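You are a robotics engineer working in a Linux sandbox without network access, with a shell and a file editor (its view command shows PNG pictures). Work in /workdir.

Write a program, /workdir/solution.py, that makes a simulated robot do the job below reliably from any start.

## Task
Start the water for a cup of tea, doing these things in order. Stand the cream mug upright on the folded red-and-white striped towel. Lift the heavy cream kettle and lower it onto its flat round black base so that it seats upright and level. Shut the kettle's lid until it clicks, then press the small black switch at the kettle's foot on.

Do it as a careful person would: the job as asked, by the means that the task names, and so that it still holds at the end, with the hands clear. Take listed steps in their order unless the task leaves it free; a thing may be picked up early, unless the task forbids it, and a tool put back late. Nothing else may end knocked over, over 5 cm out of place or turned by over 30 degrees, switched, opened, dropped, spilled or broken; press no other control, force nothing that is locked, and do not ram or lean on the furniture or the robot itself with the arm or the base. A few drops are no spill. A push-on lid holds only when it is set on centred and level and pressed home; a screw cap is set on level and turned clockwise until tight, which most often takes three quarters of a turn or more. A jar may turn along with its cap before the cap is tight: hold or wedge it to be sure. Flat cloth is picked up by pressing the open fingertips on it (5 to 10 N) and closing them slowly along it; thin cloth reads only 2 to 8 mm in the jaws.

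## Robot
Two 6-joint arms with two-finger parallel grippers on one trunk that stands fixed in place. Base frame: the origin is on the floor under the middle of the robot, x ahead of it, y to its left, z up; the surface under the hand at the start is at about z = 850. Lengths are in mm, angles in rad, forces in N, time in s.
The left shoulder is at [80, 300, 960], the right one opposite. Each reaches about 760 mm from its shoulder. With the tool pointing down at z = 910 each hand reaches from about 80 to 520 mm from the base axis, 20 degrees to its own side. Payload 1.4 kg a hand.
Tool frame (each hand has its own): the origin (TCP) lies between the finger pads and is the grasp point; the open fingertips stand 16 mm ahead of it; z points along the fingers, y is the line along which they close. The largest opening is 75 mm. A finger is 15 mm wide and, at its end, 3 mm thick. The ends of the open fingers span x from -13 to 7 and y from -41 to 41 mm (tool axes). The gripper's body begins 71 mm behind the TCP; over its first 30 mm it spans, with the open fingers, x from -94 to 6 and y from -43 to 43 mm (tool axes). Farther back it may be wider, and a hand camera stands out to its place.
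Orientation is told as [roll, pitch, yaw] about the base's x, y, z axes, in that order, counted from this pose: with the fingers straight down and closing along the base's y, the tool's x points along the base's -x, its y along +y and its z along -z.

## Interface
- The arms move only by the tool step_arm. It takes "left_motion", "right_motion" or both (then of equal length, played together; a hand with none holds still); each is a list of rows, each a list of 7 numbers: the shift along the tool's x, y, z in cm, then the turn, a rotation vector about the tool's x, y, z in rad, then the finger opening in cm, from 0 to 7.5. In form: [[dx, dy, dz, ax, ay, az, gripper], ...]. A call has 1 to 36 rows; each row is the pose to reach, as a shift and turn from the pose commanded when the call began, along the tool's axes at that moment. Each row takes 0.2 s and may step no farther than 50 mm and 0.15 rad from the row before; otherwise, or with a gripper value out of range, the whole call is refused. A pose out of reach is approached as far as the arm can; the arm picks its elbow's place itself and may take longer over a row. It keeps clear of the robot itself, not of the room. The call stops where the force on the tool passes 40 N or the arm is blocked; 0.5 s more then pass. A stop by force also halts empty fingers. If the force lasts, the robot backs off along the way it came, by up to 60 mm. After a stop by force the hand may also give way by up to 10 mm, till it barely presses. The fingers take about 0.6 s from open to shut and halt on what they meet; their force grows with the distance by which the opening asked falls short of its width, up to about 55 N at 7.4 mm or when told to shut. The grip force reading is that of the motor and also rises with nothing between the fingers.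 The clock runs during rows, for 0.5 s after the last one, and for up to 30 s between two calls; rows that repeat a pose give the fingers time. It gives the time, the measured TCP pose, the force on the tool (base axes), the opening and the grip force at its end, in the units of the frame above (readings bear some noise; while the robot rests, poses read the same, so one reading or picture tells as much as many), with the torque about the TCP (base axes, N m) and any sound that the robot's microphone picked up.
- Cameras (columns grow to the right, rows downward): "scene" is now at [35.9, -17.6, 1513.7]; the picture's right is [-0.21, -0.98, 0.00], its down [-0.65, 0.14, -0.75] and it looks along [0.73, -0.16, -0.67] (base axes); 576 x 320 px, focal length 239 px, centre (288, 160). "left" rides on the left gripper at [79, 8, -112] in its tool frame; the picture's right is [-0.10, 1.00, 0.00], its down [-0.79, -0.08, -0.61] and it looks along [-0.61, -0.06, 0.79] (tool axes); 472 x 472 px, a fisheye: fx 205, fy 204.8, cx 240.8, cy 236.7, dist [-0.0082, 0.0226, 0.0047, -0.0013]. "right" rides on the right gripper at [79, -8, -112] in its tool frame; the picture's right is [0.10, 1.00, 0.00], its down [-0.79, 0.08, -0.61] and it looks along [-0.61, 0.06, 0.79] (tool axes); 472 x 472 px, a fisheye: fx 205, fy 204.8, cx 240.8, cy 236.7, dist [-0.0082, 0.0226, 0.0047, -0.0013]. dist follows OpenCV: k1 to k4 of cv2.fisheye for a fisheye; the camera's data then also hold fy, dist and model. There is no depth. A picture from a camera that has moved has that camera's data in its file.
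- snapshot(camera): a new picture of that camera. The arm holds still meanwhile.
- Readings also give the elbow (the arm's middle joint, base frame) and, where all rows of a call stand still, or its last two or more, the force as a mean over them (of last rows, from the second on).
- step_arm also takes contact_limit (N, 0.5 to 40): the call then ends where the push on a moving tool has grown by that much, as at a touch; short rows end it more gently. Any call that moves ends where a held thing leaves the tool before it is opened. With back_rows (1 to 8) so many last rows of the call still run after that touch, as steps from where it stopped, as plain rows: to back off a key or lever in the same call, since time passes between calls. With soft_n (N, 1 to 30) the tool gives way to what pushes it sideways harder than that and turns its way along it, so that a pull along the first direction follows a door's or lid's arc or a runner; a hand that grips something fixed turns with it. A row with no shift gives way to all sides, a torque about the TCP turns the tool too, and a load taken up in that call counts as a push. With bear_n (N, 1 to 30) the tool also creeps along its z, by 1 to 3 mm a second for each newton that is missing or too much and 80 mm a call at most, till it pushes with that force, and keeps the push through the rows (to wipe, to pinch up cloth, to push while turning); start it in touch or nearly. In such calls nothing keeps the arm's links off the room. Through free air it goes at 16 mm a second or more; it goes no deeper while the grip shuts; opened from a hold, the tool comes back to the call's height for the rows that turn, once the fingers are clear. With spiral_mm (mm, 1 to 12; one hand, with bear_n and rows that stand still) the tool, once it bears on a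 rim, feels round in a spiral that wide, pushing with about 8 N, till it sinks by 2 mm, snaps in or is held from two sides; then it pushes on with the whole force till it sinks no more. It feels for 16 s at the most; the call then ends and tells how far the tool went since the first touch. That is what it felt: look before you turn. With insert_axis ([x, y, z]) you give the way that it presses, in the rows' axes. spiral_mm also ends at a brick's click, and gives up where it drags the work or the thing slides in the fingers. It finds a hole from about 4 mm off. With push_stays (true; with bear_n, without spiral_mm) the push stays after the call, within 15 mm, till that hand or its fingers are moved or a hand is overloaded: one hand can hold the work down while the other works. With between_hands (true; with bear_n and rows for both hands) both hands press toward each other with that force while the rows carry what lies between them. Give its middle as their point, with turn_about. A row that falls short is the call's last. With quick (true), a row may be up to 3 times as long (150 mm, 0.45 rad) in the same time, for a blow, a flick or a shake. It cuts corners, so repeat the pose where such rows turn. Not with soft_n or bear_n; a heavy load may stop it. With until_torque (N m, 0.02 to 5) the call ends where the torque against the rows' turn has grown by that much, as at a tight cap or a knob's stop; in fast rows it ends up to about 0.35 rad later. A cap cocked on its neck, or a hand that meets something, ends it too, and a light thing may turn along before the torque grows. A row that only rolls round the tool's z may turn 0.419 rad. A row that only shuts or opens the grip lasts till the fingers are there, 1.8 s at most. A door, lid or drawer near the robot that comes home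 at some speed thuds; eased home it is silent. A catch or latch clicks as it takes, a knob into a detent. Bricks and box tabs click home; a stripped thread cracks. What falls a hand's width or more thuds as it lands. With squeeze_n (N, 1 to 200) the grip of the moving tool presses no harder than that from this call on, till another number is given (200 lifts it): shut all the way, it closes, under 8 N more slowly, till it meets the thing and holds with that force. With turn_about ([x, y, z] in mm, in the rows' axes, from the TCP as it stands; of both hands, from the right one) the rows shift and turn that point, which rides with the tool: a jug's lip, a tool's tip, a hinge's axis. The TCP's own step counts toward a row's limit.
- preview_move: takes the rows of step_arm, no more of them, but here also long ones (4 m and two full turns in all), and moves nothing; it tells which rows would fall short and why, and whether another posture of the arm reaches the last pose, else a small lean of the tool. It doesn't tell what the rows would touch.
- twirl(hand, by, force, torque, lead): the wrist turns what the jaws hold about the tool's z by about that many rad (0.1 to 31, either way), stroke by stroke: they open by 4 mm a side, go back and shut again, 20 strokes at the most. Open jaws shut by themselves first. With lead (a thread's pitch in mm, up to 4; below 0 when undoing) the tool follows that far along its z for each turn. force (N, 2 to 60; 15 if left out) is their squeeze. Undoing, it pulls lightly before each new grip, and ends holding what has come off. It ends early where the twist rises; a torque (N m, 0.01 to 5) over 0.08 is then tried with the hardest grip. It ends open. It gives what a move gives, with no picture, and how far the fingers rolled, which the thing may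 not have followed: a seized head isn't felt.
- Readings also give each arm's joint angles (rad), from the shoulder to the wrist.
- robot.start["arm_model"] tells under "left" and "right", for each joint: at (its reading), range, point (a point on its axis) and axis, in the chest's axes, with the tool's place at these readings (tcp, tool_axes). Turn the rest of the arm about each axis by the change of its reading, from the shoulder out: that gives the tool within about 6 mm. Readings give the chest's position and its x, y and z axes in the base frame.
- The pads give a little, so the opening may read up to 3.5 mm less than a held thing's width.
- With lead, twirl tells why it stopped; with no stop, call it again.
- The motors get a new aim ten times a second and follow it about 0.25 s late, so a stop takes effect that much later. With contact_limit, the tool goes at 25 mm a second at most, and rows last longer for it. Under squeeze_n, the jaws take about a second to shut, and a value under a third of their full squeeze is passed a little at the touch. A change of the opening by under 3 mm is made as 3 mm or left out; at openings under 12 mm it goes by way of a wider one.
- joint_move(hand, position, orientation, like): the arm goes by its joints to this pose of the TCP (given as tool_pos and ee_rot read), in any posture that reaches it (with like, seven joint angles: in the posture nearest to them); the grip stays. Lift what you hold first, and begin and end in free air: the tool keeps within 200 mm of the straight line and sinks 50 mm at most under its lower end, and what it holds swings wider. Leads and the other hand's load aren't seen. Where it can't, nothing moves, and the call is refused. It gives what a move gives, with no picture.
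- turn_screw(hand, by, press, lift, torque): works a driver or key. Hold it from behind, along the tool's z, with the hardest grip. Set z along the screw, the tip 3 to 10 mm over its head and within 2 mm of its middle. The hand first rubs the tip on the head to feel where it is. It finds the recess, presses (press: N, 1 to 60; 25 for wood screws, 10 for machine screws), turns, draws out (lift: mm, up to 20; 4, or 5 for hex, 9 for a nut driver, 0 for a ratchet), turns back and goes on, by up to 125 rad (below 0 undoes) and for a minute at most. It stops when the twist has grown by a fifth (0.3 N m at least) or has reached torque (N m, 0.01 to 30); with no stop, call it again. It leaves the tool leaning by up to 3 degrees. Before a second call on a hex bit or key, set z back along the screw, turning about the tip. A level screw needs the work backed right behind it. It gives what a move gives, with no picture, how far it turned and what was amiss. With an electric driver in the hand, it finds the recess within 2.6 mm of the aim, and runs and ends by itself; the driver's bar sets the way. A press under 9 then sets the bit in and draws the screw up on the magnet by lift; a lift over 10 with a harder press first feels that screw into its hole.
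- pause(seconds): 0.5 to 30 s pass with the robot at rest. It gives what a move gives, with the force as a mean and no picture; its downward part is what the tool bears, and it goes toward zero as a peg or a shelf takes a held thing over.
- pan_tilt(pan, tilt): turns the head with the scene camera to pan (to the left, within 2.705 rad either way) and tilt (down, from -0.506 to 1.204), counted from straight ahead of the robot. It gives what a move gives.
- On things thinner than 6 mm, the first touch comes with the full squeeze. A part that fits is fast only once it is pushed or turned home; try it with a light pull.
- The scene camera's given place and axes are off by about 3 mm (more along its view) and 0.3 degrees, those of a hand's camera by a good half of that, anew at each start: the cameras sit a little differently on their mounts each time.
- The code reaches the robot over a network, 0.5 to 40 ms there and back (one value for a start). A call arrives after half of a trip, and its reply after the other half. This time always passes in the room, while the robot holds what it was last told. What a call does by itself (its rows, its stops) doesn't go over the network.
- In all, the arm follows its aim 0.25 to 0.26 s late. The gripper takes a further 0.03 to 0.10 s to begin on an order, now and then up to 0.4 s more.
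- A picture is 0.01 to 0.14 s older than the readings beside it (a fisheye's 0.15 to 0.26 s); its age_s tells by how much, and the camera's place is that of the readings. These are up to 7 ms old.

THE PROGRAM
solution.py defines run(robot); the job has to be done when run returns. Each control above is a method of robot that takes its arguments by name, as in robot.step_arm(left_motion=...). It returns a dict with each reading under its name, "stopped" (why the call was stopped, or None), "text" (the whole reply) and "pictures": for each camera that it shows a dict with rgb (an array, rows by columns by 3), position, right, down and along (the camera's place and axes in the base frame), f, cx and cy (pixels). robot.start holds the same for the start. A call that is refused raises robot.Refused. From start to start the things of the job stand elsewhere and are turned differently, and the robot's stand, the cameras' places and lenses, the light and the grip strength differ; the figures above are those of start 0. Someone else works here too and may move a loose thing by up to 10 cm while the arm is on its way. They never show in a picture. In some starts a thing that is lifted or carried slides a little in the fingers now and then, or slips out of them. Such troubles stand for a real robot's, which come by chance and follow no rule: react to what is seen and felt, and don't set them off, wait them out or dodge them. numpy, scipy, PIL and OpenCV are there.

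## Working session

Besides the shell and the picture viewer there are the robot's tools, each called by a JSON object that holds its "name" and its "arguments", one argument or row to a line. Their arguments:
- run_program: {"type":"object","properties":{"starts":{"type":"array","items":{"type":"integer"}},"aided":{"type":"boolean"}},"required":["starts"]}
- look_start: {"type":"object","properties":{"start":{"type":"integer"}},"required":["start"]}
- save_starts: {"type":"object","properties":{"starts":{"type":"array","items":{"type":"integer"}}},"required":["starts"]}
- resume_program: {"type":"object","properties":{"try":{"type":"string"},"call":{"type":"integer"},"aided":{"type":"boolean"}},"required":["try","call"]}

Start 0 reads:
time_s: 0.0
left_tool_pos: [307.2, 299.9, 885.2]
left_ee_rot: [0.005, -0.007, -0.01]
left_contact_force: [0.1, 0.0, -0.1]
left_ft_torque: [0.01, 0.0, 0.01]
left_width: 75.0
left_gripper_force: 0.1
left_joint angles: [0.005, 0.136, 0.0, 2.063, 0.934, 1.576, -0.003]
left_elbow: [116.0, 300.1, 1221.9]
right_tool_pos: [397.5, -301.1, 884.1]
right_ee_rot: [0.005, -0.002, -0.002]
right_contact_force: [0.2, 0.2, -1.3]
right_ft_torque: [-0.03, -0.01, 0.0]
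right_width: 75.0
right_gripper_force: 0.1
right_joint angles: [-0.005, 0.468, 0.0, 1.628, 1.044, 1.566, -0.003]
right_elbow: [199.0, -301.1, 1196.2]
chest position: [-0.2, 0.2, 960.1]
chest axes: [[1.0, 0.0, 0.0], [0.0, 1.0, 0.0], [0.0, 0.0, 1.0]]
head pan, tilt: [-0.211, 0.73]
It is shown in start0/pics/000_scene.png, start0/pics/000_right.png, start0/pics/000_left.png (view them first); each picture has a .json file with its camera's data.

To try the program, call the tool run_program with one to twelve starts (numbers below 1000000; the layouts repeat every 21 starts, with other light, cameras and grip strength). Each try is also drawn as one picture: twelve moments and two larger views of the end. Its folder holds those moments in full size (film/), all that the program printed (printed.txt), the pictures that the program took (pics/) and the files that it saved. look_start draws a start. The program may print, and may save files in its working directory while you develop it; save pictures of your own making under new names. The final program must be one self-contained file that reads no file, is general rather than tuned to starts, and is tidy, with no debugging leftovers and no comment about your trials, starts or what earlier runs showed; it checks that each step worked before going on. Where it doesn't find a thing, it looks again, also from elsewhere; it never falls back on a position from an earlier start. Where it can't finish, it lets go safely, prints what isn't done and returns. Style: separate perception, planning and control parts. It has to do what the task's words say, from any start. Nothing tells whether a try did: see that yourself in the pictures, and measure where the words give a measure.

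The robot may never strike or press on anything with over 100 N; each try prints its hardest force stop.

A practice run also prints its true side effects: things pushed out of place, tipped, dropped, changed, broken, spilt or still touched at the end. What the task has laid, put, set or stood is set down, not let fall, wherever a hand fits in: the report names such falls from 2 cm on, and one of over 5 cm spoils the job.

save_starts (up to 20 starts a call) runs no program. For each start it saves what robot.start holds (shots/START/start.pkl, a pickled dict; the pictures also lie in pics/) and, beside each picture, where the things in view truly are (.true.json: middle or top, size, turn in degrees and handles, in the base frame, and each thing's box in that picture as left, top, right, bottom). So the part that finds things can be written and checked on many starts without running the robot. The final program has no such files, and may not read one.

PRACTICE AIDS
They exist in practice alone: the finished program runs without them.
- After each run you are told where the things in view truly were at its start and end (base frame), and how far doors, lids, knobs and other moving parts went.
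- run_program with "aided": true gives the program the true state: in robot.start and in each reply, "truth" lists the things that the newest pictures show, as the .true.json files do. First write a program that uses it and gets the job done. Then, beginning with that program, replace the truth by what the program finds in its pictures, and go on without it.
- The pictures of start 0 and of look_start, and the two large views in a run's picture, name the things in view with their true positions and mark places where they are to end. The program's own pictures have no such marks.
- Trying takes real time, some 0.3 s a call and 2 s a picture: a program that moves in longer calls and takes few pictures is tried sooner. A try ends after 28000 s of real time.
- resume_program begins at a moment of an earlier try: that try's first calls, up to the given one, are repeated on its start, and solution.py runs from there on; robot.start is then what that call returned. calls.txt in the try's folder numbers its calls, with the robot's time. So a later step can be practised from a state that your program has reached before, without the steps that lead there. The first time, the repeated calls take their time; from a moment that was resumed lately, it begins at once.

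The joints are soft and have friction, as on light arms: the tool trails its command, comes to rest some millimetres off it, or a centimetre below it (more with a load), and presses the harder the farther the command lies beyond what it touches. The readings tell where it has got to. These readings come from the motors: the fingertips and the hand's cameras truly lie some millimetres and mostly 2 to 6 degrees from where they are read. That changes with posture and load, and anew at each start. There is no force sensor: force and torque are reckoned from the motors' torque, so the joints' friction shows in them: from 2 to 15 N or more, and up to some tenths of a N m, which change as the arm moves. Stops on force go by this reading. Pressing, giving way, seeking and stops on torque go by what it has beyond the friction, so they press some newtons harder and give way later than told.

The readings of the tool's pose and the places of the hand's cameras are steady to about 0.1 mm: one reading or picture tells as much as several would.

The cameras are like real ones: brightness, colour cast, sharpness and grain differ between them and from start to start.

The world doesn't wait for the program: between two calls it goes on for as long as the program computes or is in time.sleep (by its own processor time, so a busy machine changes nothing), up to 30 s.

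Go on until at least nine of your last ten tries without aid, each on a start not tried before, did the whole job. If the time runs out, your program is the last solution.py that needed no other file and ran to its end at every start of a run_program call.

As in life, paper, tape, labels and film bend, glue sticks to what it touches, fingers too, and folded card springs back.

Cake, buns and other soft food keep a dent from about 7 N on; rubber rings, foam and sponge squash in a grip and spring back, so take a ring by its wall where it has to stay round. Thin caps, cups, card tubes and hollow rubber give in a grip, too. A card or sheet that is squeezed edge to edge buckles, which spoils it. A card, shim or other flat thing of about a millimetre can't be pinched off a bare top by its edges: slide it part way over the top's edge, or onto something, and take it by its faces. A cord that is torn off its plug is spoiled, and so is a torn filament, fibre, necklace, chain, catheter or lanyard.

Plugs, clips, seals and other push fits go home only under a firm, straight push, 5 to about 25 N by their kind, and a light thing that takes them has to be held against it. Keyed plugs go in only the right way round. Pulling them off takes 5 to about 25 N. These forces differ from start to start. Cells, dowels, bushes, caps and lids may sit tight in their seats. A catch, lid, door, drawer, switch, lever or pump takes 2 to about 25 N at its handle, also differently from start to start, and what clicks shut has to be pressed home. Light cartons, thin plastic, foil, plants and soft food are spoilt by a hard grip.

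```bash
cd /workdir; ls -laR . | head -50; cat start0/pics/*.json; nproc; free -g; python3 -c "import cv2, scipy, numpy; print(cv2.__version__, scipy.__version__, numpy.__version__)"; pip list 2>/dev/null
```

```text
.:
total 16
drwxr-xr-x  4 agent agent 4096 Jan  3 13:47 .
drwxr-xr-x 22 root  root  4096 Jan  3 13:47 ..
drwxr-xr-x  2 agent agent 4096 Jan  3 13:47 pics
drwxr-xr-x  3 agent agent 4096 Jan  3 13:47 start0

./pics:
total 8
drwxr-xr-x 2 agent agent 4096 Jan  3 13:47 .
drwxr-xr-x 4 agent agent 4096 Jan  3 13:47 ..

./start0:
total 12
drwxr-xr-x 3 agent agent 4096 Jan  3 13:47 .
drwxr-xr-x 4 agent agent 4096 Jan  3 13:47 ..
drwxr-xr-x 2 agent agent 4096 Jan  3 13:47 pics

./start0/pics:
total 884
drwxr-xr-x 2 agent agent   4096 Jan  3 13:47 .
drwxr-xr-x 3 agent agent   4096 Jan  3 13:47 ..
-rw-r--r-- 1 agent agent    271 Jan  1  1970 000_left.json
-rw-r--r-- 1 agent agent 292846 Jan  1  1970 000_left.png
-rw-r--r-- 1 agent agent    273 Jan  1  1970 000_right.json
-rw-r--r-- 1 agent agent 279942 Jan  1  1970 000_right.png
-rw-r--r-- 1 agent agent    193 Jan  1  1970 000_scene.json
-rw-r--r-- 1 agent agent 305956 Jan  1  1970 000_scene.png
{"position": [226.0, 307.7, 997.5], "right": [0.1055, 0.9944, 0.0065], "down": [0.782, -0.087, 0.6171], "along": [0.6142, -0.0601, -0.7869], "f": 205.0, "cx": 240.8, "cy": 236.7, "fy": 204.8, "dist": [-0.0082, 0.0226, 0.0047, -0.0013], "model": "fisheye", "age_s": 0.225}{"position": [317.8, -309.0, 996.6], "right": [-0.0978, 0.9951, 0.0058], "down": [0.7863, 0.0737, 0.6134], "along": [0.6101, 0.0646, -0.7897], "f": 205.0, "cx": 240.8, "cy": 236.7, "fy": 204.8, "dist": [-0.0082, 0.0226, 0.0047, -0.0013], "model": "fisheye", "age_s": 0.204}{"position": [35.9, -17.6, 1513.7], "right": [-0.2102, -0.9777, 0.0], "down": [-0.6515, 0.14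, -0.7456], "along": [0.729, -0.1567, -0.6664], "f": 238.9, "cx": 288.0, "cy": 160.0, "age_s": 0.045}2
               total        used        free      shared  buff/cache   available
Mem:               3           0           3           0           0           3
Swap:              0           0           0
4.12.0 1.16.1 2.3.5
```

View /workdir/start0/pics/000_scene.png

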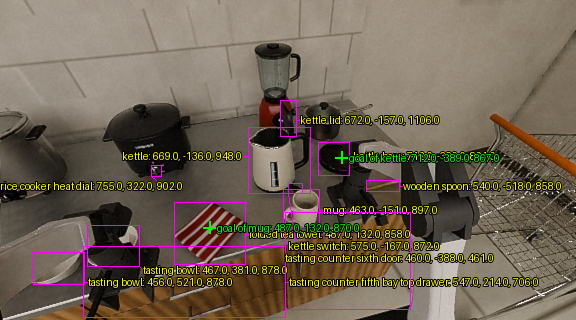

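View /workdir/start0/pics/000_right.png

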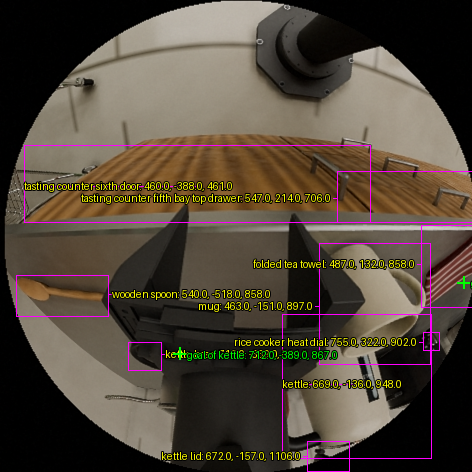

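View /workdir/start0/pics/000_left.png

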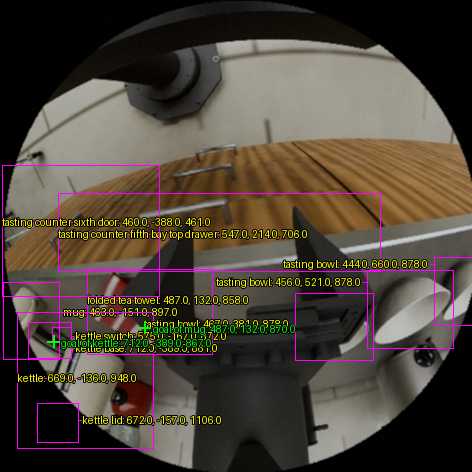

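{"name": "save_starts", "arguments": {
  "starts": [0,1,2,3,4,5,6,7,8,9,10,11,12,13,14,15,16,17,18,19]
}}

```text
shots/0: start.pkl, pics/000_scene.true.json, pics/000_right.true.json, pics/000_left.true.json
shots/1: start.pkl, pics/000_scene.true.json, pics/000_right.true.json, pics/000_left.true.json
shots/2: start.pkl, pics/000_scene.true.json, pics/000_right.true.json, pics/000_left.true.json
shots/3: start.pkl, pics/000_scene.true.json, pics/000_right.true.json, pics/000_left.true.json
shots/4: start.pkl, pics/000_scene.true.json, pics/000_right.true.json, pics/000_left.true.json
shots/5: start.pkl, pics/000_scene.true.json, pics/000_right.true.json, pics/000_left.true.json
shots/6: start.pkl, pics/000_scene.true.json, pics/000_right.true.json, pics/000_left.true.json
shots/7: start.pkl, pics/000_scene.true.json, pics/000_right.true.json, pics/000_left.true.json
shots/8: start.pkl, pics/000_scene.true.json, pics/000_right.true.json, pics/000_left.true.json
shots/9: start.pkl, pics/000_scene.true.json, pics/000_right.true.json, pics/000_left.true.json
shots/10: start.pkl, pics/000_scene.true.json, pics/000_right.true.json, pics/000_left.true.json
shots/11: start.pkl, pics/000_scene.true.json, pics/000_right.true.json, pics/000_left.true.json
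shots/12: start.pkl, pics/000_scene.true.json, pics/000_right.true.json, pics/000_left.true.json
shots/13: start.pkl, pics/000_scene.true.json, pics/000_right.true.json, pics/000_left.true.json
shots/14: start.pkl, pics/000_scene.true.json, pics/000_right.true.json, pics/000_left.true.json
shots/15: start.pkl, pics/000_scene.true.json, pics/000_right.true.json, pics/000_left.true.json
shots/16: start.pkl, pics/000_scene.true.json, pics/000_right.true.json, pics/000_left.true.json
shots/17: start.pkl, pics/000_scene.true.json, pics/000_right.true.json, pics/000_left.true.json
shots/18: start.pkl, pics/000_scene.true.json, pics/000_right.true.json, pics/000_left.true.json
shots/19: start.pkl, pics/000_scene.true.json, pics/000_right.true.json, pics/000_left.true.json
```

{"name": "look_start", "arguments": {
  "start": 1
}}

```text
time_s: 0.0
left_tool_pos: [396.2, 301.1, 884.5]
left_ee_rot: [0.0, 0.002, -0.003]
left_contact_force: [-0.5, -0.1, 0.4]
left_ft_torque: [0.02, -0.02, -0.04]
left_width: 75.0
left_gripper_force: 0.0
left_joint angles: [-0.002, 0.466, 0.0, 1.63, 1.047, 1.571, -0.005]
left_elbow: [199.0, 300.0, 1196.1]
right_tool_pos: [397.2, -303.1, 881.5]
right_ee_rot: [-0.003, 0.002, -0.002]
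right_contact_force: [0.5, -0.4, 0.2]
right_ft_torque: [0.01, 0.02, 0.01]
right_width: 75.0
right_gripper_force: 0.1
right_joint angles: [-0.007, 0.473, 0.0, 1.632, 1.038, 1.574, -0.005]
right_elbow: [200.1, -301.0, 1195.0]
chest position: [-0.1, -0.1, 959.9]
chest axes: [[1.0, 0.0, 0.0], [0.0, 1.0, 0.0], [0.0, 0.0, 1.0]]
head pan, tilt: [0.129, 0.808]
pictures: runs/002_start1/pics/000_scene.png, runs/002_start1/pics/000_right.png, runs/002_start1/pics/000_left.png
```

{"name": "save_starts", "arguments": {
  "starts": [20,21,22,23,24,25,26,27,28,29,30,31,32,33,34,35,36,37,38,39]
}}

```text
shots/20: start.pkl, pics/000_scene.true.json, pics/000_right.true.json, pics/000_left.true.json
shots/21: start.pkl, pics/000_scene.true.json, pics/000_right.true.json, pics/000_left.true.json
shots/22: start.pkl, pics/000_scene.true.json, pics/000_right.true.json, pics/000_left.true.json
shots/23: start.pkl, pics/000_scene.true.json, pics/000_right.true.json, pics/000_left.true.json
shots/24: start.pkl, pics/000_scene.true.json, pics/000_right.true.json, pics/000_left.true.json
shots/25: start.pkl, pics/000_scene.true.json, pics/000_right.true.json, pics/000_left.true.json
shots/26: start.pkl, pics/000_scene.true.json, pics/000_right.true.json, pics/000_left.true.json
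shots/27: start.pkl, pics/000_scene.true.json, pics/000_right.true.json, pics/000_left.true.json
shots/28: start.pkl, pics/000_scene.true.json, pics/000_right.true.json, pics/000_left.true.json
shots/29: start.pkl, pics/000_scene.true.json, pics/000_right.true.json, pics/000_left.true.json
shots/30: start.pkl, pics/000_scene.true.json, pics/000_right.true.json, pics/000_left.true.json
shots/31: start.pkl, pics/000_scene.true.json, pics/000_right.true.json, pics/000_left.true.json
shots/32: start.pkl, pics/000_scene.true.json, pics/000_right.true.json, pics/000_left.true.json
shots/33: start.pkl, pics/000_scene.true.json, pics/000_right.true.json, pics/000_left.true.json
shots/34: start.pkl, pics/000_scene.true.json, pics/000_right.true.json, pics/000_left.true.json
shots/35: start.pkl, pics/000_scene.true.json, pics/000_right.true.json, pics/000_left.true.json
shots/36: start.pkl, pics/000_scene.true.json, pics/000_right.true.json, pics/000_left.true.json
shots/37: start.pkl, pics/000_scene.true.json, pics/000_right.true.json, pics/000_left.true.json
shots/38: start.pkl, pics/000_scene.true.json, pics/000_right.true.json, pics/000_left.true.json
shots/39: start.pkl, pics/000_scene.true.json, pics/000_right.true.json, pics/000_left.true.json
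```

```bash
cd /workdir; ls -R shots/0; cat shots/0/pics/000_scene.true.json; python3 -c "
import pickle
d=pickle.load(open('shots/0/start.pkl','rb'))
for k,v in d.items():
    if k=='pictures':
        for c,p in v.items(): print(c,{a:(b if a!='rgb' else b.shape) for a,b in p.items()})
    else: print(k,repr(v))
"
```

```text
shots/0:
pics
start.pkl

shots/0/pics:
000_left.json
000_left.png
000_left.true.json
000_right.json
000_right.png
000_right.true.json
000_scene.json
000_scene.png
000_scene.true.json
{"time_s": 0.0, "things": [{"name": "mug", "centre": [463.0, -151.0, 897.0], "size": [116.0, 78.0, 95.0], "yaw": 106.0, "tilt": 0, "foot_top_z": [850.0, 945.0], "handles": [[448.0, -100.0, 905.0]], "box": [283, 189, 319, 227]}, {"name": "folded tea towel", "centre": [487.0, 132.0, 858.0], "size": [158.0, 164.0, 17.0], "yaw": -137.0, "tilt": 0, "foot_top_z": [849.0, 867.0], "box": [174, 202, 245, 264]}, {"name": "kettle", "centre": [669.0, -136.0, 948.0], "size": [219.0, 156.0, 196.0], "yaw": -85.0, "tilt": 0, "foot_top_z": [850.0, 1046.0], "handles": [[677.0, -229.0, 963.0]], "box": [248, 127, 310, 193]}, {"name": "kettle base", "top": [712.0, -389.0, 867.0], "size": [20.0, 20.0], "yaw": -175.0}, {"name": "kettle lid", "centre": [672.0, -157.0, 1106.0], "handles": [[673.0, -178.0, 1126.0]], "moves": "turns", "axis": [1.0, 0.08, 0.0], "pivot": [672.0, -166.0, 1049.0], "now": 81.9, "shut_open": [0.0, 82.0], "box": [280, 100, 296, 136]}, {"name": "kettle switch", "centre": [575.0, -167.0, 872.0], "handles": [[571.0, -170.0, 876.0]], "moves": "turns", "axis": [0.57, -0.82, 0.0], "pivot": [607.0, -145.0, 872.0], "now": -0.0, "shut_open": [0.0, 14.0], "box": [288, 183, 302, 193]}, {"name": "tasting bowl", "centre": [467.0, 381.0, 878.0], "size": [124.0, 118.0, 56.0], "yaw":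 5.0, "tilt": 0, "foot_top_z": [850.0, 906.0], "box": [87, 225, 139, 266]}, {"name": "tasting bowl", "centre": [456.0, 521.0, 878.0], "size": [124.0, 118.0, 56.0], "yaw": 5.0, "tilt": 0, "foot_top_z": [850.0, 906.0], "box": [33, 252, 84, 284]}, {"name": "wooden spoon", "centre": [540.0, -518.0, 858.0], "size": [299.0, 48.0, 16.0], "yaw": -85.0, "tilt": 0, "foot_top_z": [850.0, 866.0], "handles": [[535.0, -459.0, 856.0]], "box": [366, 180, 399, 191]}, {"name": "tasting counter fifth bay top drawer", "centre": [547.0, 214.0, 706.0], "handles": [[366.0, 199.0, 730.0]], "moves": "slides", "axis": [-1.0, -0.08, 0.0], "now": -0.0, "shut_open": [0.0, 336.0], "box": [83, 246, 285, 317]}, {"name": "kettle base", "centre": [712.0, -389.0, 861.0], "size": [179.0, 179.0, 23.0], "yaw": 95.0, "tilt": 0, "foot_top_z": [850.0, 873.0], "box": [318, 142, 349, 175]}, {"name": "tasting bowl", "centre": [444.0, 660.0, 878.0], "size": [124.0, 118.0, 56.0], "yaw": 5.0, "tilt": 0, "foot_top_z": [850.0, 906.0]}, {"name": "tasting counter sixth door", "centre": [460.0, -388.0, 461.0], "handles": [[395.0, -139.0, 680.0]], "moves": "turns", "axis": [0.0, 0.0, 1.0], "pivot": [477.0, -680.0, 110.0], "now": 0.0, "shut_open": [0.0, 92.0], "box": [285, 212, 410, 309]}, {"name": "rice cooker heat dial", "centre": [755.0, 322.0, 902.0], "handles": [[757.0, 322.0, 902.0]], "moves": "turns", "axis": [-1.0, -0.08, 0.0], "pivot": [766.0, 323.0, 902.0], "now": 210.0, "shut_open": [210.0, 0.0], "box": [151, 165, 161, 176]}]}stopped None
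text 'time_s: 0.0\nleft_tool_pos: [307.2, 299.9, 885.2]\nleft_ee_rot: [0.005, -0.007, -0.01]\nleft_contact_force: [0.1, 0.0, -0.1]\nleft_ft_torque: [0.01, 0.0, 0.01]\nleft_width: 75.0\nleft_gripper_force: 0.1\nleft_joint angles: [0.005, 0.136, 0.0, 2.063, 0.934, 1.576, -0.003]\nleft_elbow: [116.0, 300.1, 1221.9]\nright_tool_pos: [397.5, -301.1, 884.1]\nright_ee_rot: [0.005, -0.002, -0.002]\nright_contact_force: [0.2, 0.2, -1.3]\nright_ft_torque: [-0.03, -0.01, 0.0]\nright_width: 75.0\nright_gripper_force: 0.1\nright_joint angles: [-0.005, 0.468, 0.0, 1.628, 1.044, 1.566, -0.003]\nright_elbow: [199.0, -301.1, 1196.2]\nchest position: [-0.2, 0.2, 960.1]\nchest axes: [[1.0, 0.0, 0.0], [0.0, 1.0, 0.0], [0.0, 0.0, 1.0]]\nhead pan, tilt: [-0.211, 0.73]'
time_s 0.0
left_tool_pos [307.2, 299.9, 885.2]
left_ee_rot [0.005, -0.007, -0.01]
left_contact_force [0.1, 0.0, -0.1]
left_ft_torque [0.01, 0.0, 0.01]
left_width 75.0
left_gripper_force 0.1
left_joint angles [0.005, 0.136, 0.0, 2.063, 0.934, 1.576, -0.003]
left_elbow [116.0, 300.1, 1221.9]
right_tool_pos [397.5, -301.1, 884.1]
right_ee_rot [0.005, -0.002, -0.002]
right_contact_force [0.2, 0.2, -1.3]
right_ft_torque [-0.03, -0.01, 0.0]
right_width 75.0
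right_gripper_force 0.1
right_joint angles [-0.005, 0.468, 0.0, 1.628, 1.044, 1.566, -0.003]
right_elbow [199.0, -301.1, 1196.2]
chest position [-0.2, 0.2, 960.1]
chest axes [[1.0, 0.0, 0.0], [0.0, 1.0, 0.0], [0.0, 0.0, 1.0]]
head pan, tilt [-0.211, 0.73]
scene {'position': array([  35.9,  -17.6, 1513.7]), 'right': array([-0.2102, -0.9777,  0.    ]), 'down': array([-0.6515,  0.14  , -0.7456]), 'along': array([ 0.729 , -0.1567, -0.6664]), 'f': 238.9, 'cx': 288.0, 'cy': 160.0, 'age_s': 0.045, 'rgb': (320, 576, 3)}
right {'position': array([ 317.8, -309. ,  996.6]), 'right': array([-0.0978,  0.9951,  0.0058]), 'down': array([0.7863, 0.0737, 0.6134]), 'along': array([ 0.6101,  0.0646, -0.7897]), 'f': 205.0, 'cx': 240.8, 'cy': 236.7, 'fy': 204.8, 'dist': array([-0.0082,  0.0226,  0.0047, -0.0013]), 'model': 'fisheye', 'age_s': 0.204, 'rgb': (472, 472, 3)}
left {'position': array([226. , 307.7, 997.5]), 'right': array([0.1055, 0.9944, 0.0065]), 'down': array([ 0.782 , -0.087 ,  0.6171]), 'along': array([ 0.6142, -0.0601, -0.7869]), 'f': 205.0, 'cx': 240.8, 'cy': 236.7, 'fy': 204.8, 'dist': array([-0.0082,  0.0226,  0.0047, -0.0013]), 'model': 'fisheye', 'age_s': 0.225, 'rgb': (472, 472, 3)}
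arm_model {'left': {'at': [0.00541, 0.13666, 0.0, 2.06315, 0.93393, 1.57638, -0.00436], 'range': [[-2.58309, 3.01942], [-1.53589, 2.05949], [0.0, 0.0], [0.03491, 3.05433], [-1.53589, 1.53589], [0.03491, 3.10669], [-2.05949, 2.05949]], 'point': [[60.0, 300.0, -40.9], [80.0, 299.9, 0.0], [80.0, 299.9, 0.0], [116.0, 299.7, 261.5], [349.4, 298.4, 165.9], [389.4, 298.2, 92.2], [350.2, 298.6, 56.6]], 'axis': [[0.0, 0.0, -1.0], [0.0053, 1.0, 0.0], [0.0, 0.0, 0.0], [0.0053, 1.0, 0.0], [0.0053, 1.0, 0.0], [1.0, -0.0053, 0.0078], [-0.0078, -0.0055, 1.0]], 'slides': [False, False, False, False, False, False, False], 'tcp': [307.2, 299.8, -74.7], 'tool_axes': [[-0.9999, 0.0097, -0.0078], [0.0097, 0.9999, 0.0056], [0.0078, 0.0055, -1.0]]}, 'right': {'at': [-0.00559, 0.4681, 0.0, 1.62874, 1.04301, 1.56504, -0.00436], 'range': [[-2.58309, 3.01942], [-1.53589, 2.05949], [0.0, 0.0], [0.03491, 3.05433], [-1.53589, 1.53589], [0.03491, 3.10669], [-2.05949, 2.05949]], 'point': [[60.0, -300.0, -40.9], [80.0, -300.1, 0.0], [80.0, -300.1, 0.0], [199.1, -300.8, 235.6], [441.1, -302.1, 164.4], [480.7, -302.3, 90.5], [441.3, -301.9, 55.1]], 'axis': [[0.0, 0.0, 1.0], [0.0056, 1.0, 0.0], [0.0, 0.0, 0.0], [0.0056, 1.0, 0.0], [0.0056, 1.0, 0.0], [-1.0, 0.0056, -0.0017], [0.0018, 0.0058, -1.0]], 'slides': [False, False, False, False, False, False, False], 'tcp': [397.5, -301.1, -75.9], 'tool_axes': [[-1.0, 0.0013, -0.0018], [0.0013, 1.0, 0.0058], [0.0018, 0.0058, -1.0]]}}
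```

```bash
cd /workdir; mkdir -p dev view; cat > dev/table.py <<'E'
import json,pickle,numpy as np
for s in range(40):
    d=pickle.load(open(f'shots/{s}/start.pkl','rb'))
    T={}
    for c in ('scene','left','right'):
        for t in json.load(open(f'shots/{s}/pics/000_{c}.true.json'))['things']:
            n=t['name']
            if n=='kettle base' and 'top' in t: n='basetop'
            T.setdefault(n,t)
    def f(n):
        t=T.get(n)
        if not t: return 'None'
        return f"{[int(x) for x in t['centre']]} {[int(x) for x in t.get('size',[])]} y{t.get('yaw')}"
    print(s,'L',d['left_tool_pos'],'R',d['right_tool_pos'],d['head pan, tilt'])
    print('   mug',f('mug'),T['mug']['handles'],'towel',f('folded tea towel'))
    print('   kettle',f('kettle'),T['kettle']['handles'],'base',f('kettle base'))
    l=T.get('kettle lid');w=T.get('kettle switch')
    print('   lid',l and (l['pivot'],l['handles'],l['now'],l['shut_open']),'sw',w and (w['pivot'],w['handles'],w['shut_open']))
E
python3 dev/table.py | head -100
```

```text
0 L [307.2, 299.9, 885.2] R [397.5, -301.1, 884.1] [-0.211, 0.73]
   mug [463, -151, 897] [116, 78, 95] y106.0 [[448.0, -100.0, 905.0]] towel [487, 132, 858] [158, 164, 17] y-137.0
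   kettle [669, -136, 948] [219, 156, 196] y-85.0 [[677.0, -229.0, 963.0]] base [712, -389, 861] [179, 179, 23] y95.0
   lid ([672.0, -166.0, 1049.0], [[673.0, -178.0, 1126.0]], 81.9, [0.0, 82.0]) sw ([607.0, -145.0, 872.0], [[571.0, -170.0, 876.0]], [0.0, 14.0])
1 L [396.2, 301.1, 884.5] R [397.2, -303.1, 881.5] [0.129, 0.808]
   mug [511, -68, 897] [116, 78, 95] y-176.0 [[457.0, -71.0, 905.0]] towel [528, 422, 858] [158, 164, 17] y-87.0
   kettle [648, 189, 948] [219, 156, 196] y-163.0 [[558.0, 161.0, 963.0]] base [712, -53, 861] [179, 179, 23] y-87.0
   lid ([619.0, 180.0, 1049.0], [[607.0, 176.0, 1126.0]], 81.9, [0.0, 82.0]) sw ([625.0, 247.0, 872.0], [[593.0, 277.0, 876.0]], [0.0, 14.0])
2 L [398.0, 301.3, 884.5] R [394.7, -297.0, 884.4] [-0.162, 0.738]
   mug [470, -107, 897] [116, 78, 95] y81.0 [[479.0, -55.0, 905.0]] towel [527, 173, 858] [158, 164, 17] y-34.0
   kettle [723, -54, 948] [219, 156, 196] y-94.0 [[716.0, -148.0, 963.0]] base [625, -341, 861] [179, 179, 23] y-97.0
   lid ([721.0, -84.0, 1049.0], [[720.0, -97.0, 1126.0]], 81.9, [0.0, 82.0]) sw ([661.0, -54.0, 872.0], [[621.0, -73.0, 876.0]], [0.0, 14.0])
3 L [393.7, 297.5, 895.9] R [397.5, -300.7, 884.3] [0.113, 0.768]
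   mug [461, -155, 897] [116, 78, 95] y-117.0 [[437.0, -203.0, 905.0]] towel [622, 268, 858] [158, 164, 17] y53.0
   kettle [677, 8, 948] [219, 156, 196] y-176.0 [[584.0, 3.0, 963.0]] base [682, -352, 861] [179, 179, 23] y162.0
   lid ([647.0, 7.0, 1049.0], [[635.0, 6.0, 1126.0]], 81.9, [0.0, 82.0]) sw ([669.0, 71.0, 872.0], [[645.0, 107.0, 876.0]], [0.0, 14.0])
4 L [397.4, 302.0, 884.8] R [398.3, -300.1, 884.5] [0.415, 0.745]
   mug [453, 159, 897] [116, 78, 95] y81.0 [[462.0, 212.0, 905.0]] towel [518, 453, 858] [158, 164, 17] y-75.0
   kettle [647, 175, 948] [219, 156, 196] y-83.0 [[658.0, 82.0, 963.0]] base [664, -83, 861] [179, 179, 23] y14.0
   lid ([651.0, 145.0, 1049.0], [[652.0, 132.0, 1126.0]], 81.9, [0.0, 82.0]) sw ([585.0, 163.0, 872.0], [[550.0, 136.0, 876.0]], [0.0, 14.0])
5 L [398.9, 301.0, 886.2] R [399.3, -299.7, 884.9] [0.291, 0.845]
   mug [496, -100, 897] [116, 78, 95] y78.0 [[507.0, -47.0, 905.0]] towel [571, 411, 858] [158, 164, 17] y-84.0
   kettle [626, 149, 948] [219, 156, 196] y-72.0 [[655.0, 61.0, 963.0]] base [697, -123, 861] [179, 179, 23] y-90.0
   lid ([635.0, 121.0, 1049.0], [[639.0, 109.0, 1126.0]], 81.9, [0.0, 82.0]) sw ([568.0, 125.0, 872.0], [[538.0, 92.0, 876.0]], [0.0, 14.0])
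6 L [397.8, 297.1, 885.9] R [393.2, -303.0, 884.5] [-0.314, 0.81]
   mug [449, -142, 897] [116, 78, 95] y-80.0 [[459.0, -195.0, 905.0]] towel [486, 157, 858] [158, 164, 17] y-166.0
   kettle [631, -100, 948] [219, 156, 196] y-89.0 [[632.0, -193.0, 963.0]] base [634, -412, 861] [179, 179, 23] y84.0
   lid ([631.0, -130.0, 1049.0], [[631.0, -142.0, 1126.0]], 81.9, [0.0, 82.0]) sw ([568.0, -105.0, 872.0], [[530.0, -127.0, 876.0]], [0.0, 14.0])
7 L [397.3, 297.2, 885.0] R [498.2, -302.1, 877.7] [-0.309, 0.792]
   mug [425, -243, 897] [116, 78, 95] y144.0 [[381.0, -212.0, 905.0]] towel [594, 156, 858] [158, 164, 17] y155.0
   kettle [707, -105, 948] [219, 156, 196] y-101.0 [[688.0, -197.0, 963.0]] base [654, -416, 861] [179, 179, 23] y-92.0
   lid ([701.0, -135.0, 1049.0], [[698.0, -147.0, 1126.0]], 81.9, [0.0, 82.0]) sw ([644.0, -98.0, 872.0], [[603.0, -112.0, 876.0]], [0.0, 14.0])
8 L [397.3, 301.1, 884.5] R [397.1, -299.4, 884.3] [0.061, 0.702]
   mug [445, -119, 897] [116, 78, 95] y88.0 [[446.0, -65.0, 905.0]] towel [496, 279, 858] [158, 164, 17] y155.0
   kettle [696, -19, 948] [219, 156, 196] y-75.0 [[720.0, -109.0, 963.0]] base [621, -294, 861] [179, 179, 23] y177.0
   lid ([704.0, -48.0, 1049.0], [[707.0, -60.0, 1126.0]], 81.9, [0.0, 82.0]) sw ([636.0, -40.0, 872.0], [[605.0, -71.0, 876.0]], [0.0, 14.0])
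9 L [398.2, 302.8, 886.2] R [397.4, -302.3, 884.4] [0.305, 0.735]
   mug [492, -174, 897] [116, 78, 95] y164.0 [[440.0, -158.0, 905.0]] towel [512, 369, 858] [158, 164, 17] y133.0
   kettle [649, 88, 948] [219, 156, 196] y-94.0 [[643.0, -5.0, 963.0]] base [674, -132, 861] [179, 179, 23] y-90.0
   lid ([647.0, 58.0, 1049.0], [[646.0, 45.0, 1126.0]], 81.9, [0.0, 82.0]) sw ([586.0, 88.0, 872.0], [[546.0, 68.0, 876.0]], [0.0, 14.0])
10 L [396.7, 300.6, 885.7] R [398.1, -300.7, 884.6] [0.136, 0.873]
   mug [577, -208, 897] [116, 78, 95] y-82.0 [[584.0, -261.0, 905.0]] towel [569, 328, 858] [158, 164, 17] y73.0
   kettle [714, 43, 948] [219, 156, 196] y-161.0 [[626.0, 12.0, 963.0]] base [785, -155, 861] [179, 179, 23] y-84.0
   lid ([686.0, 33.0, 1049.0], [[674.0, 29.0, 1126.0]], 81.9, [0.0, 82.0]) sw ([689.0, 100.0, 872.0], [[656.0, 129.0, 876.0]], [0.0, 14.0])
11 L [395.2, 297.0, 891.3] R [398.0, -297.6, 884.2] [0.093, 0.744]
   mug [463, 132, 897] [116, 78, 95] y98.0 [[455.0, 185.0, 905.0]] towel [539, 422, 858] [158, 164, 17] y89.0
   kettle [663, 127, 948] [219, 156, 196] y-88.0 [[666.0, 34.0, 963.0]] base [696, -132, 861] [179, 179, 23] y-1.0
   lid ([664.0, 97.0, 1049.0], [[665.0, 84.0, 1126.0]], 81.9, [0.0, 82.0]) sw ([601.0, 120.0, 872.0], [[563.0, 97.0, 876.0]], [0.0, 14.0])
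12 L [392.9, 301.3, 893.2] R [398.9, -297.5, 886.1] [-0.307, 0.908]
   mug [496, -180, 897] [116, 78, 95] y108.0 [[479.0, -129.0, 905.0]] towel [601, 135, 858] [158, 164, 17] y-125.0
   kettle [678, -114, 948] [219, 156, 196] y-106.0 [[653.0, -204.0, 963.0]] base [649, -434, 861] [179, 179, 23] y-76.0
   lid ([670.0, -143.0, 1049.0], [[667.0, -156.0, 1126.0]], 81.9, [0.0, 82.0]) sw ([617.0, -102.0, 872.0], [[574.0, -112.0, 876.0]], [0.0, 14.0])
13 L [396.4, 303.2, 885.7] R [306.6, -299.6, 884.8] [0.086, 0.881]
   mug [465, -225, 897] [116, 78, 95] y-46.0 [[503.0, -263.0, 905.0]] towel [585, 334, 858] [158, 164, 17] y-133.0
   kettle [578, 72, 948] [219, 156, 196] y168.0 [[486.0, 92.0, 963.0]] base [695, -185, 861] [179, 179, 23] y-94.0
   lid ([548.0, 78.0, 1049.0], [[536.0, 81.0, 1126.0]], 81.9, [0.0, 82.0]) sw ([586.0, 134.0, 872.0], [[573.0, 176.0, 876.0]], [0.0, 14.0])
14 L [398.7, 299.9, 885.8] R [397.5, -299.6, 884.2] [-0.042, 0.836]
   mug [536, -181, 897] [116, 78, 95] y123.0 [[507.0, -136.0, 905.0]] towel [729, 264, 858] [158, 164, 17] y-150.0
   kettle [646, 6, 948] [219, 156, 196] y-177.0 [[552.0, 1.0, 963.0]] base [718, -258, 861] [179, 179, 23] y88.0
   lid ([616.0, 5.0, 1049.0], [[603.0, 4.0, 1126.0]], 81.9, [0.0, 82.0]) sw ([638.0, 68.0, 872.0], [[614.0, 106.0, 876.0]], [0.0, 14.0])
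15 L [397.4, 297.8, 885.1] R [302.7, -302.9, 884.3] [0.112, 0.853]
   mug [459, -213, 897] [116, 78, 95] y-74.0 [[474.0, -265.0, 905.0]] towel [513, 164, 858] [158, 164, 17] y-18.0
   kettle [656, -176, 948] [219, 156, 196] y-93.0 [[652.0, -270.0, 963.0]] base [674, -431, 861] [179, 179, 23] y-90.0
   lid ([655.0, -206.0, 1049.0], [[654.0, -219.0, 1126.0]], 81.9, [0.0, 82.0]) sw ([594.0, -177.0, 872.0], [[554.0, -197.0, 876.0]], [0.0, 14.0])
16 L [396.8, 302.6, 884.5] R [396.7, -302.3, 884.1] [0.26, 0.836]
   mug [458, -87, 897] [116, 78, 95] y17.0 [[509.0, -71.0, 905.0]] towel [548, 242, 858] [158, 164, 17] y110.0
   kettle [635, -38, 948] [219, 156, 196] y-93.0 [[630.0, -131.0, 963.0]] base [664, -238, 861] [179, 179, 23] y-93.0
   lid ([633.0, -68.0, 1049.0], [[632.0, -81.0, 1126.0]], 81.9, [0.0, 82.0]) sw ([572.0, -39.0, 872.0], [[532.0, -59.0, 876.0]], [0.0, 14.0])
17 L [397.5, 301.5, 885.2] R [397.5, -299.1, 884.5] [0.312, 0.883]
   mug [547, -180, 897] [116, 78, 95] y-3.0 [[601.0, -183.0, 905.0]] towel [603, 343, 858] [158, 164, 17] y-116.0
   kettle [660, 87, 948] [219, 156, 196] y-133.0 [[596.0, 18.0, 963.0]] base [714, -196, 861] [179, 179, 23] y-91.0
   lid ([639.0, 65.0, 1049.0], [[631.0, 56.0, 1126.0]], 81.9, [0.0, 82.0]) sw ([610.0, 126.0, 872.0], [[567.0, 136.0, 876.0]], [0.0, 14.0])
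18 L [397.6, 301.4, 886.3] R [396.9, -298.2, 884.3] [0.361, 0.918]
   mug [487, 85, 897] [116, 78, 95] y-6.0 [[541.0, 79.0, 905.0]] towel [581, 342, 858] [158, 164, 17] y115.0
   kettle [666, 71, 948] [219, 156, 196] y-102.0 [[647.0, -20.0, 963.0]] base [596, -236, 861] [179, 179, 23] y-13.0
   lid ([660.0, 42.0, 1049.0], [[657.0, 30.0, 1126.0]], 81.9, [0.0, 82.0]) sw ([603.0, 80.0, 872.0], [[562.0, 66.0, 876.0]], [0.0, 14.0])
19 L [306.2, 299.7, 884.6] R [396.3, -303.4, 884.0] [0.236, 0.747]
   mug [499, -199, 897] [116, 78, 95] y-79.0 [[509.0, -252.0, 905.0]] towel [588, 176, 858] [158, 164, 17] y58.0
   kettle [696, -77, 948] [219, 156, 196] y-79.0 [[714.0, -169.0, 963.0]] base [706, -312, 861] [179, 179, 23] y94.0
   lid ([701.0, -107.0, 1049.0], [[704.0, -119.0, 1126.0]], 81.9, [0.0, 82.0]) sw ([635.0, -94.0, 872.0], [[602.0, -123.0, 876.0]], [0.0, 14.0])
20 L [397.5, 300.7, 885.0] R [307.6, -298.8, 883.2] [0.052, 0.66]
   mug [501, -297, 897] [116, 78, 95] y-77.0 [[513.0, -350.0, 905.0]] towel [577, 106, 858] [158, 164, 17] y123.0
   kettle [752, -220, 948] [219, 156, 196] y-87.0 [[757.0, -314.0, 963.0]] base [620, -498, 861] [179, 179, 23] y171.0
   lid ([754.0, -250.0, 1049.0], [[754.0, -263.0, 1126.0]], 81.9, [0.0, 82.0]) sw ([690.0, -228.0, 872.0], [[653.0, -252.0, 876.0]], [0.0, 14.0])
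21 L [307.0, 302.8, 885.3] R [397.4, -302.3, 884.2] [0.08, 0.719]
   mug [463, -151, 897] [116, 78, 95] y106.0 [[448.0, -100.0, 905.0]] towel [487, 132, 858] [158, 164, 17] y-137.0
   kettle [669, -136, 948] [219, 156, 196] y-85.0 [[677.0, -229.0, 963.0]] base [712, -389, 861] [179, 179, 23] y95.0
   lid ([672.0, -166.0, 1049.0], [[673.0, -178.0, 1126.0]], 81.9, [0.0, 82.0]) sw ([607.0, -145.0, 872.0], [[571.0, -170.0, 876.0]], [0.0, 14.0])
22 L [396.2, 297.9, 884.0] R [397.0, -299.0, 883.1] [0.241, 0.705]
   mug [511, -68, 897] [116, 78, 95] y-176.0 [[457.0, -71.0, 905.0]] towel [528, 422, 858] [158, 164, 17] y-87.0
   kettle [648, 189, 948] [219, 156, 196] y-163.0 [[558.0, 161.0, 963.0]] base [712, -53, 861] [179, 179, 23] y-87.0
   lid ([619.0, 180.0, 1049.0], [[607.0, 176.0, 1126.0]], 81.9, [0.0, 82.0]) sw ([625.0, 247.0, 872.0], [[593.0, 277.0, 876.0]], [0.0, 14.0])
23 L [397.9, 301.2, 884.7] R [396.2, -300.4, 884.0] [0.197, 0.82]
   mug [470, -107, 897] [116, 78, 95] y81.0 [[479.0, -55.0, 905.0]] towel [527, 173, 858] [158, 164, 17] y-34.0
   kettle [723, -54, 948] [219, 156, 196] y-94.0 [[716.0, -148.0, 963.0]] base [625, -341, 861] [179, 179, 23] y-97.0
   lid ([721.0, -84.0, 1049.0], [[720.0, -97.0, 1126.0]], 81.9, [0.0, 82.0]) sw ([661.0, -54.0, 872.0], [[621.0, -73.0, 876.0]], [0.0, 14.0])
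24 L [394.7, 301.4, 894.8] R [397.7, -300.4, 884.0] [-0.11, 0.768]
   mug [461, -155, 897] [116, 78, 95] y-117.0 [[437.0, -203.0, 905.0]] towel [622, 268, 858] [158, 164, 17] y53.0
   kettle [677, 8, 948] [219, 156, 196] y-176.0 [[584.0, 3.0, 963.0]] base [682, -352, 861] [179, 179, 23] y162.0
   lid ([647.0, 7.0, 1049.0], [[635.0, 6.0, 1126.0]], 81.9, [0.0, 82.0]) sw ([669.0, 71.0, 872.0], [[645.0, 107.0, 876.0]], [0.0, 14.0])Exception ignored on flushing sys.stdout:
BrokenPipeError: [Errno 32] Broken pipe
```

```bash
cd /workdir; cat > dev/mont.py <<'E'
import pickle,numpy as np,cv2,sys
def mont(ims,cols):
    h,w=ims[0].shape[:2]
    rows=(len(ims)+cols-1)//cols
    M=np.zeros((rows*h,cols*w,3),np.uint8)
    for i,im in enumerate(ims): M[i//cols*h:i//cols*h+h,i%cols*w:i%cols*w+w]=im
    return M
if __name__=='__main__':
  for k,rng in enumerate([range(0,12),range(12,24)]):
    ims=[]
    for s in rng:
        d=pickle.load(open(f'shots/{s}/start.pkl','rb'))
        im=d['pictures']['scene']['rgb'][:,:,::-1].copy()
        cv2.putText(im,str(s),(5,20),0,0.7,(0,255,255),2)
        ims.append(im)
    cv2.imwrite(f'view/m{k}.png',mont(ims,3))
E
python3 dev/mont.py
```

```text
(no output)
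```

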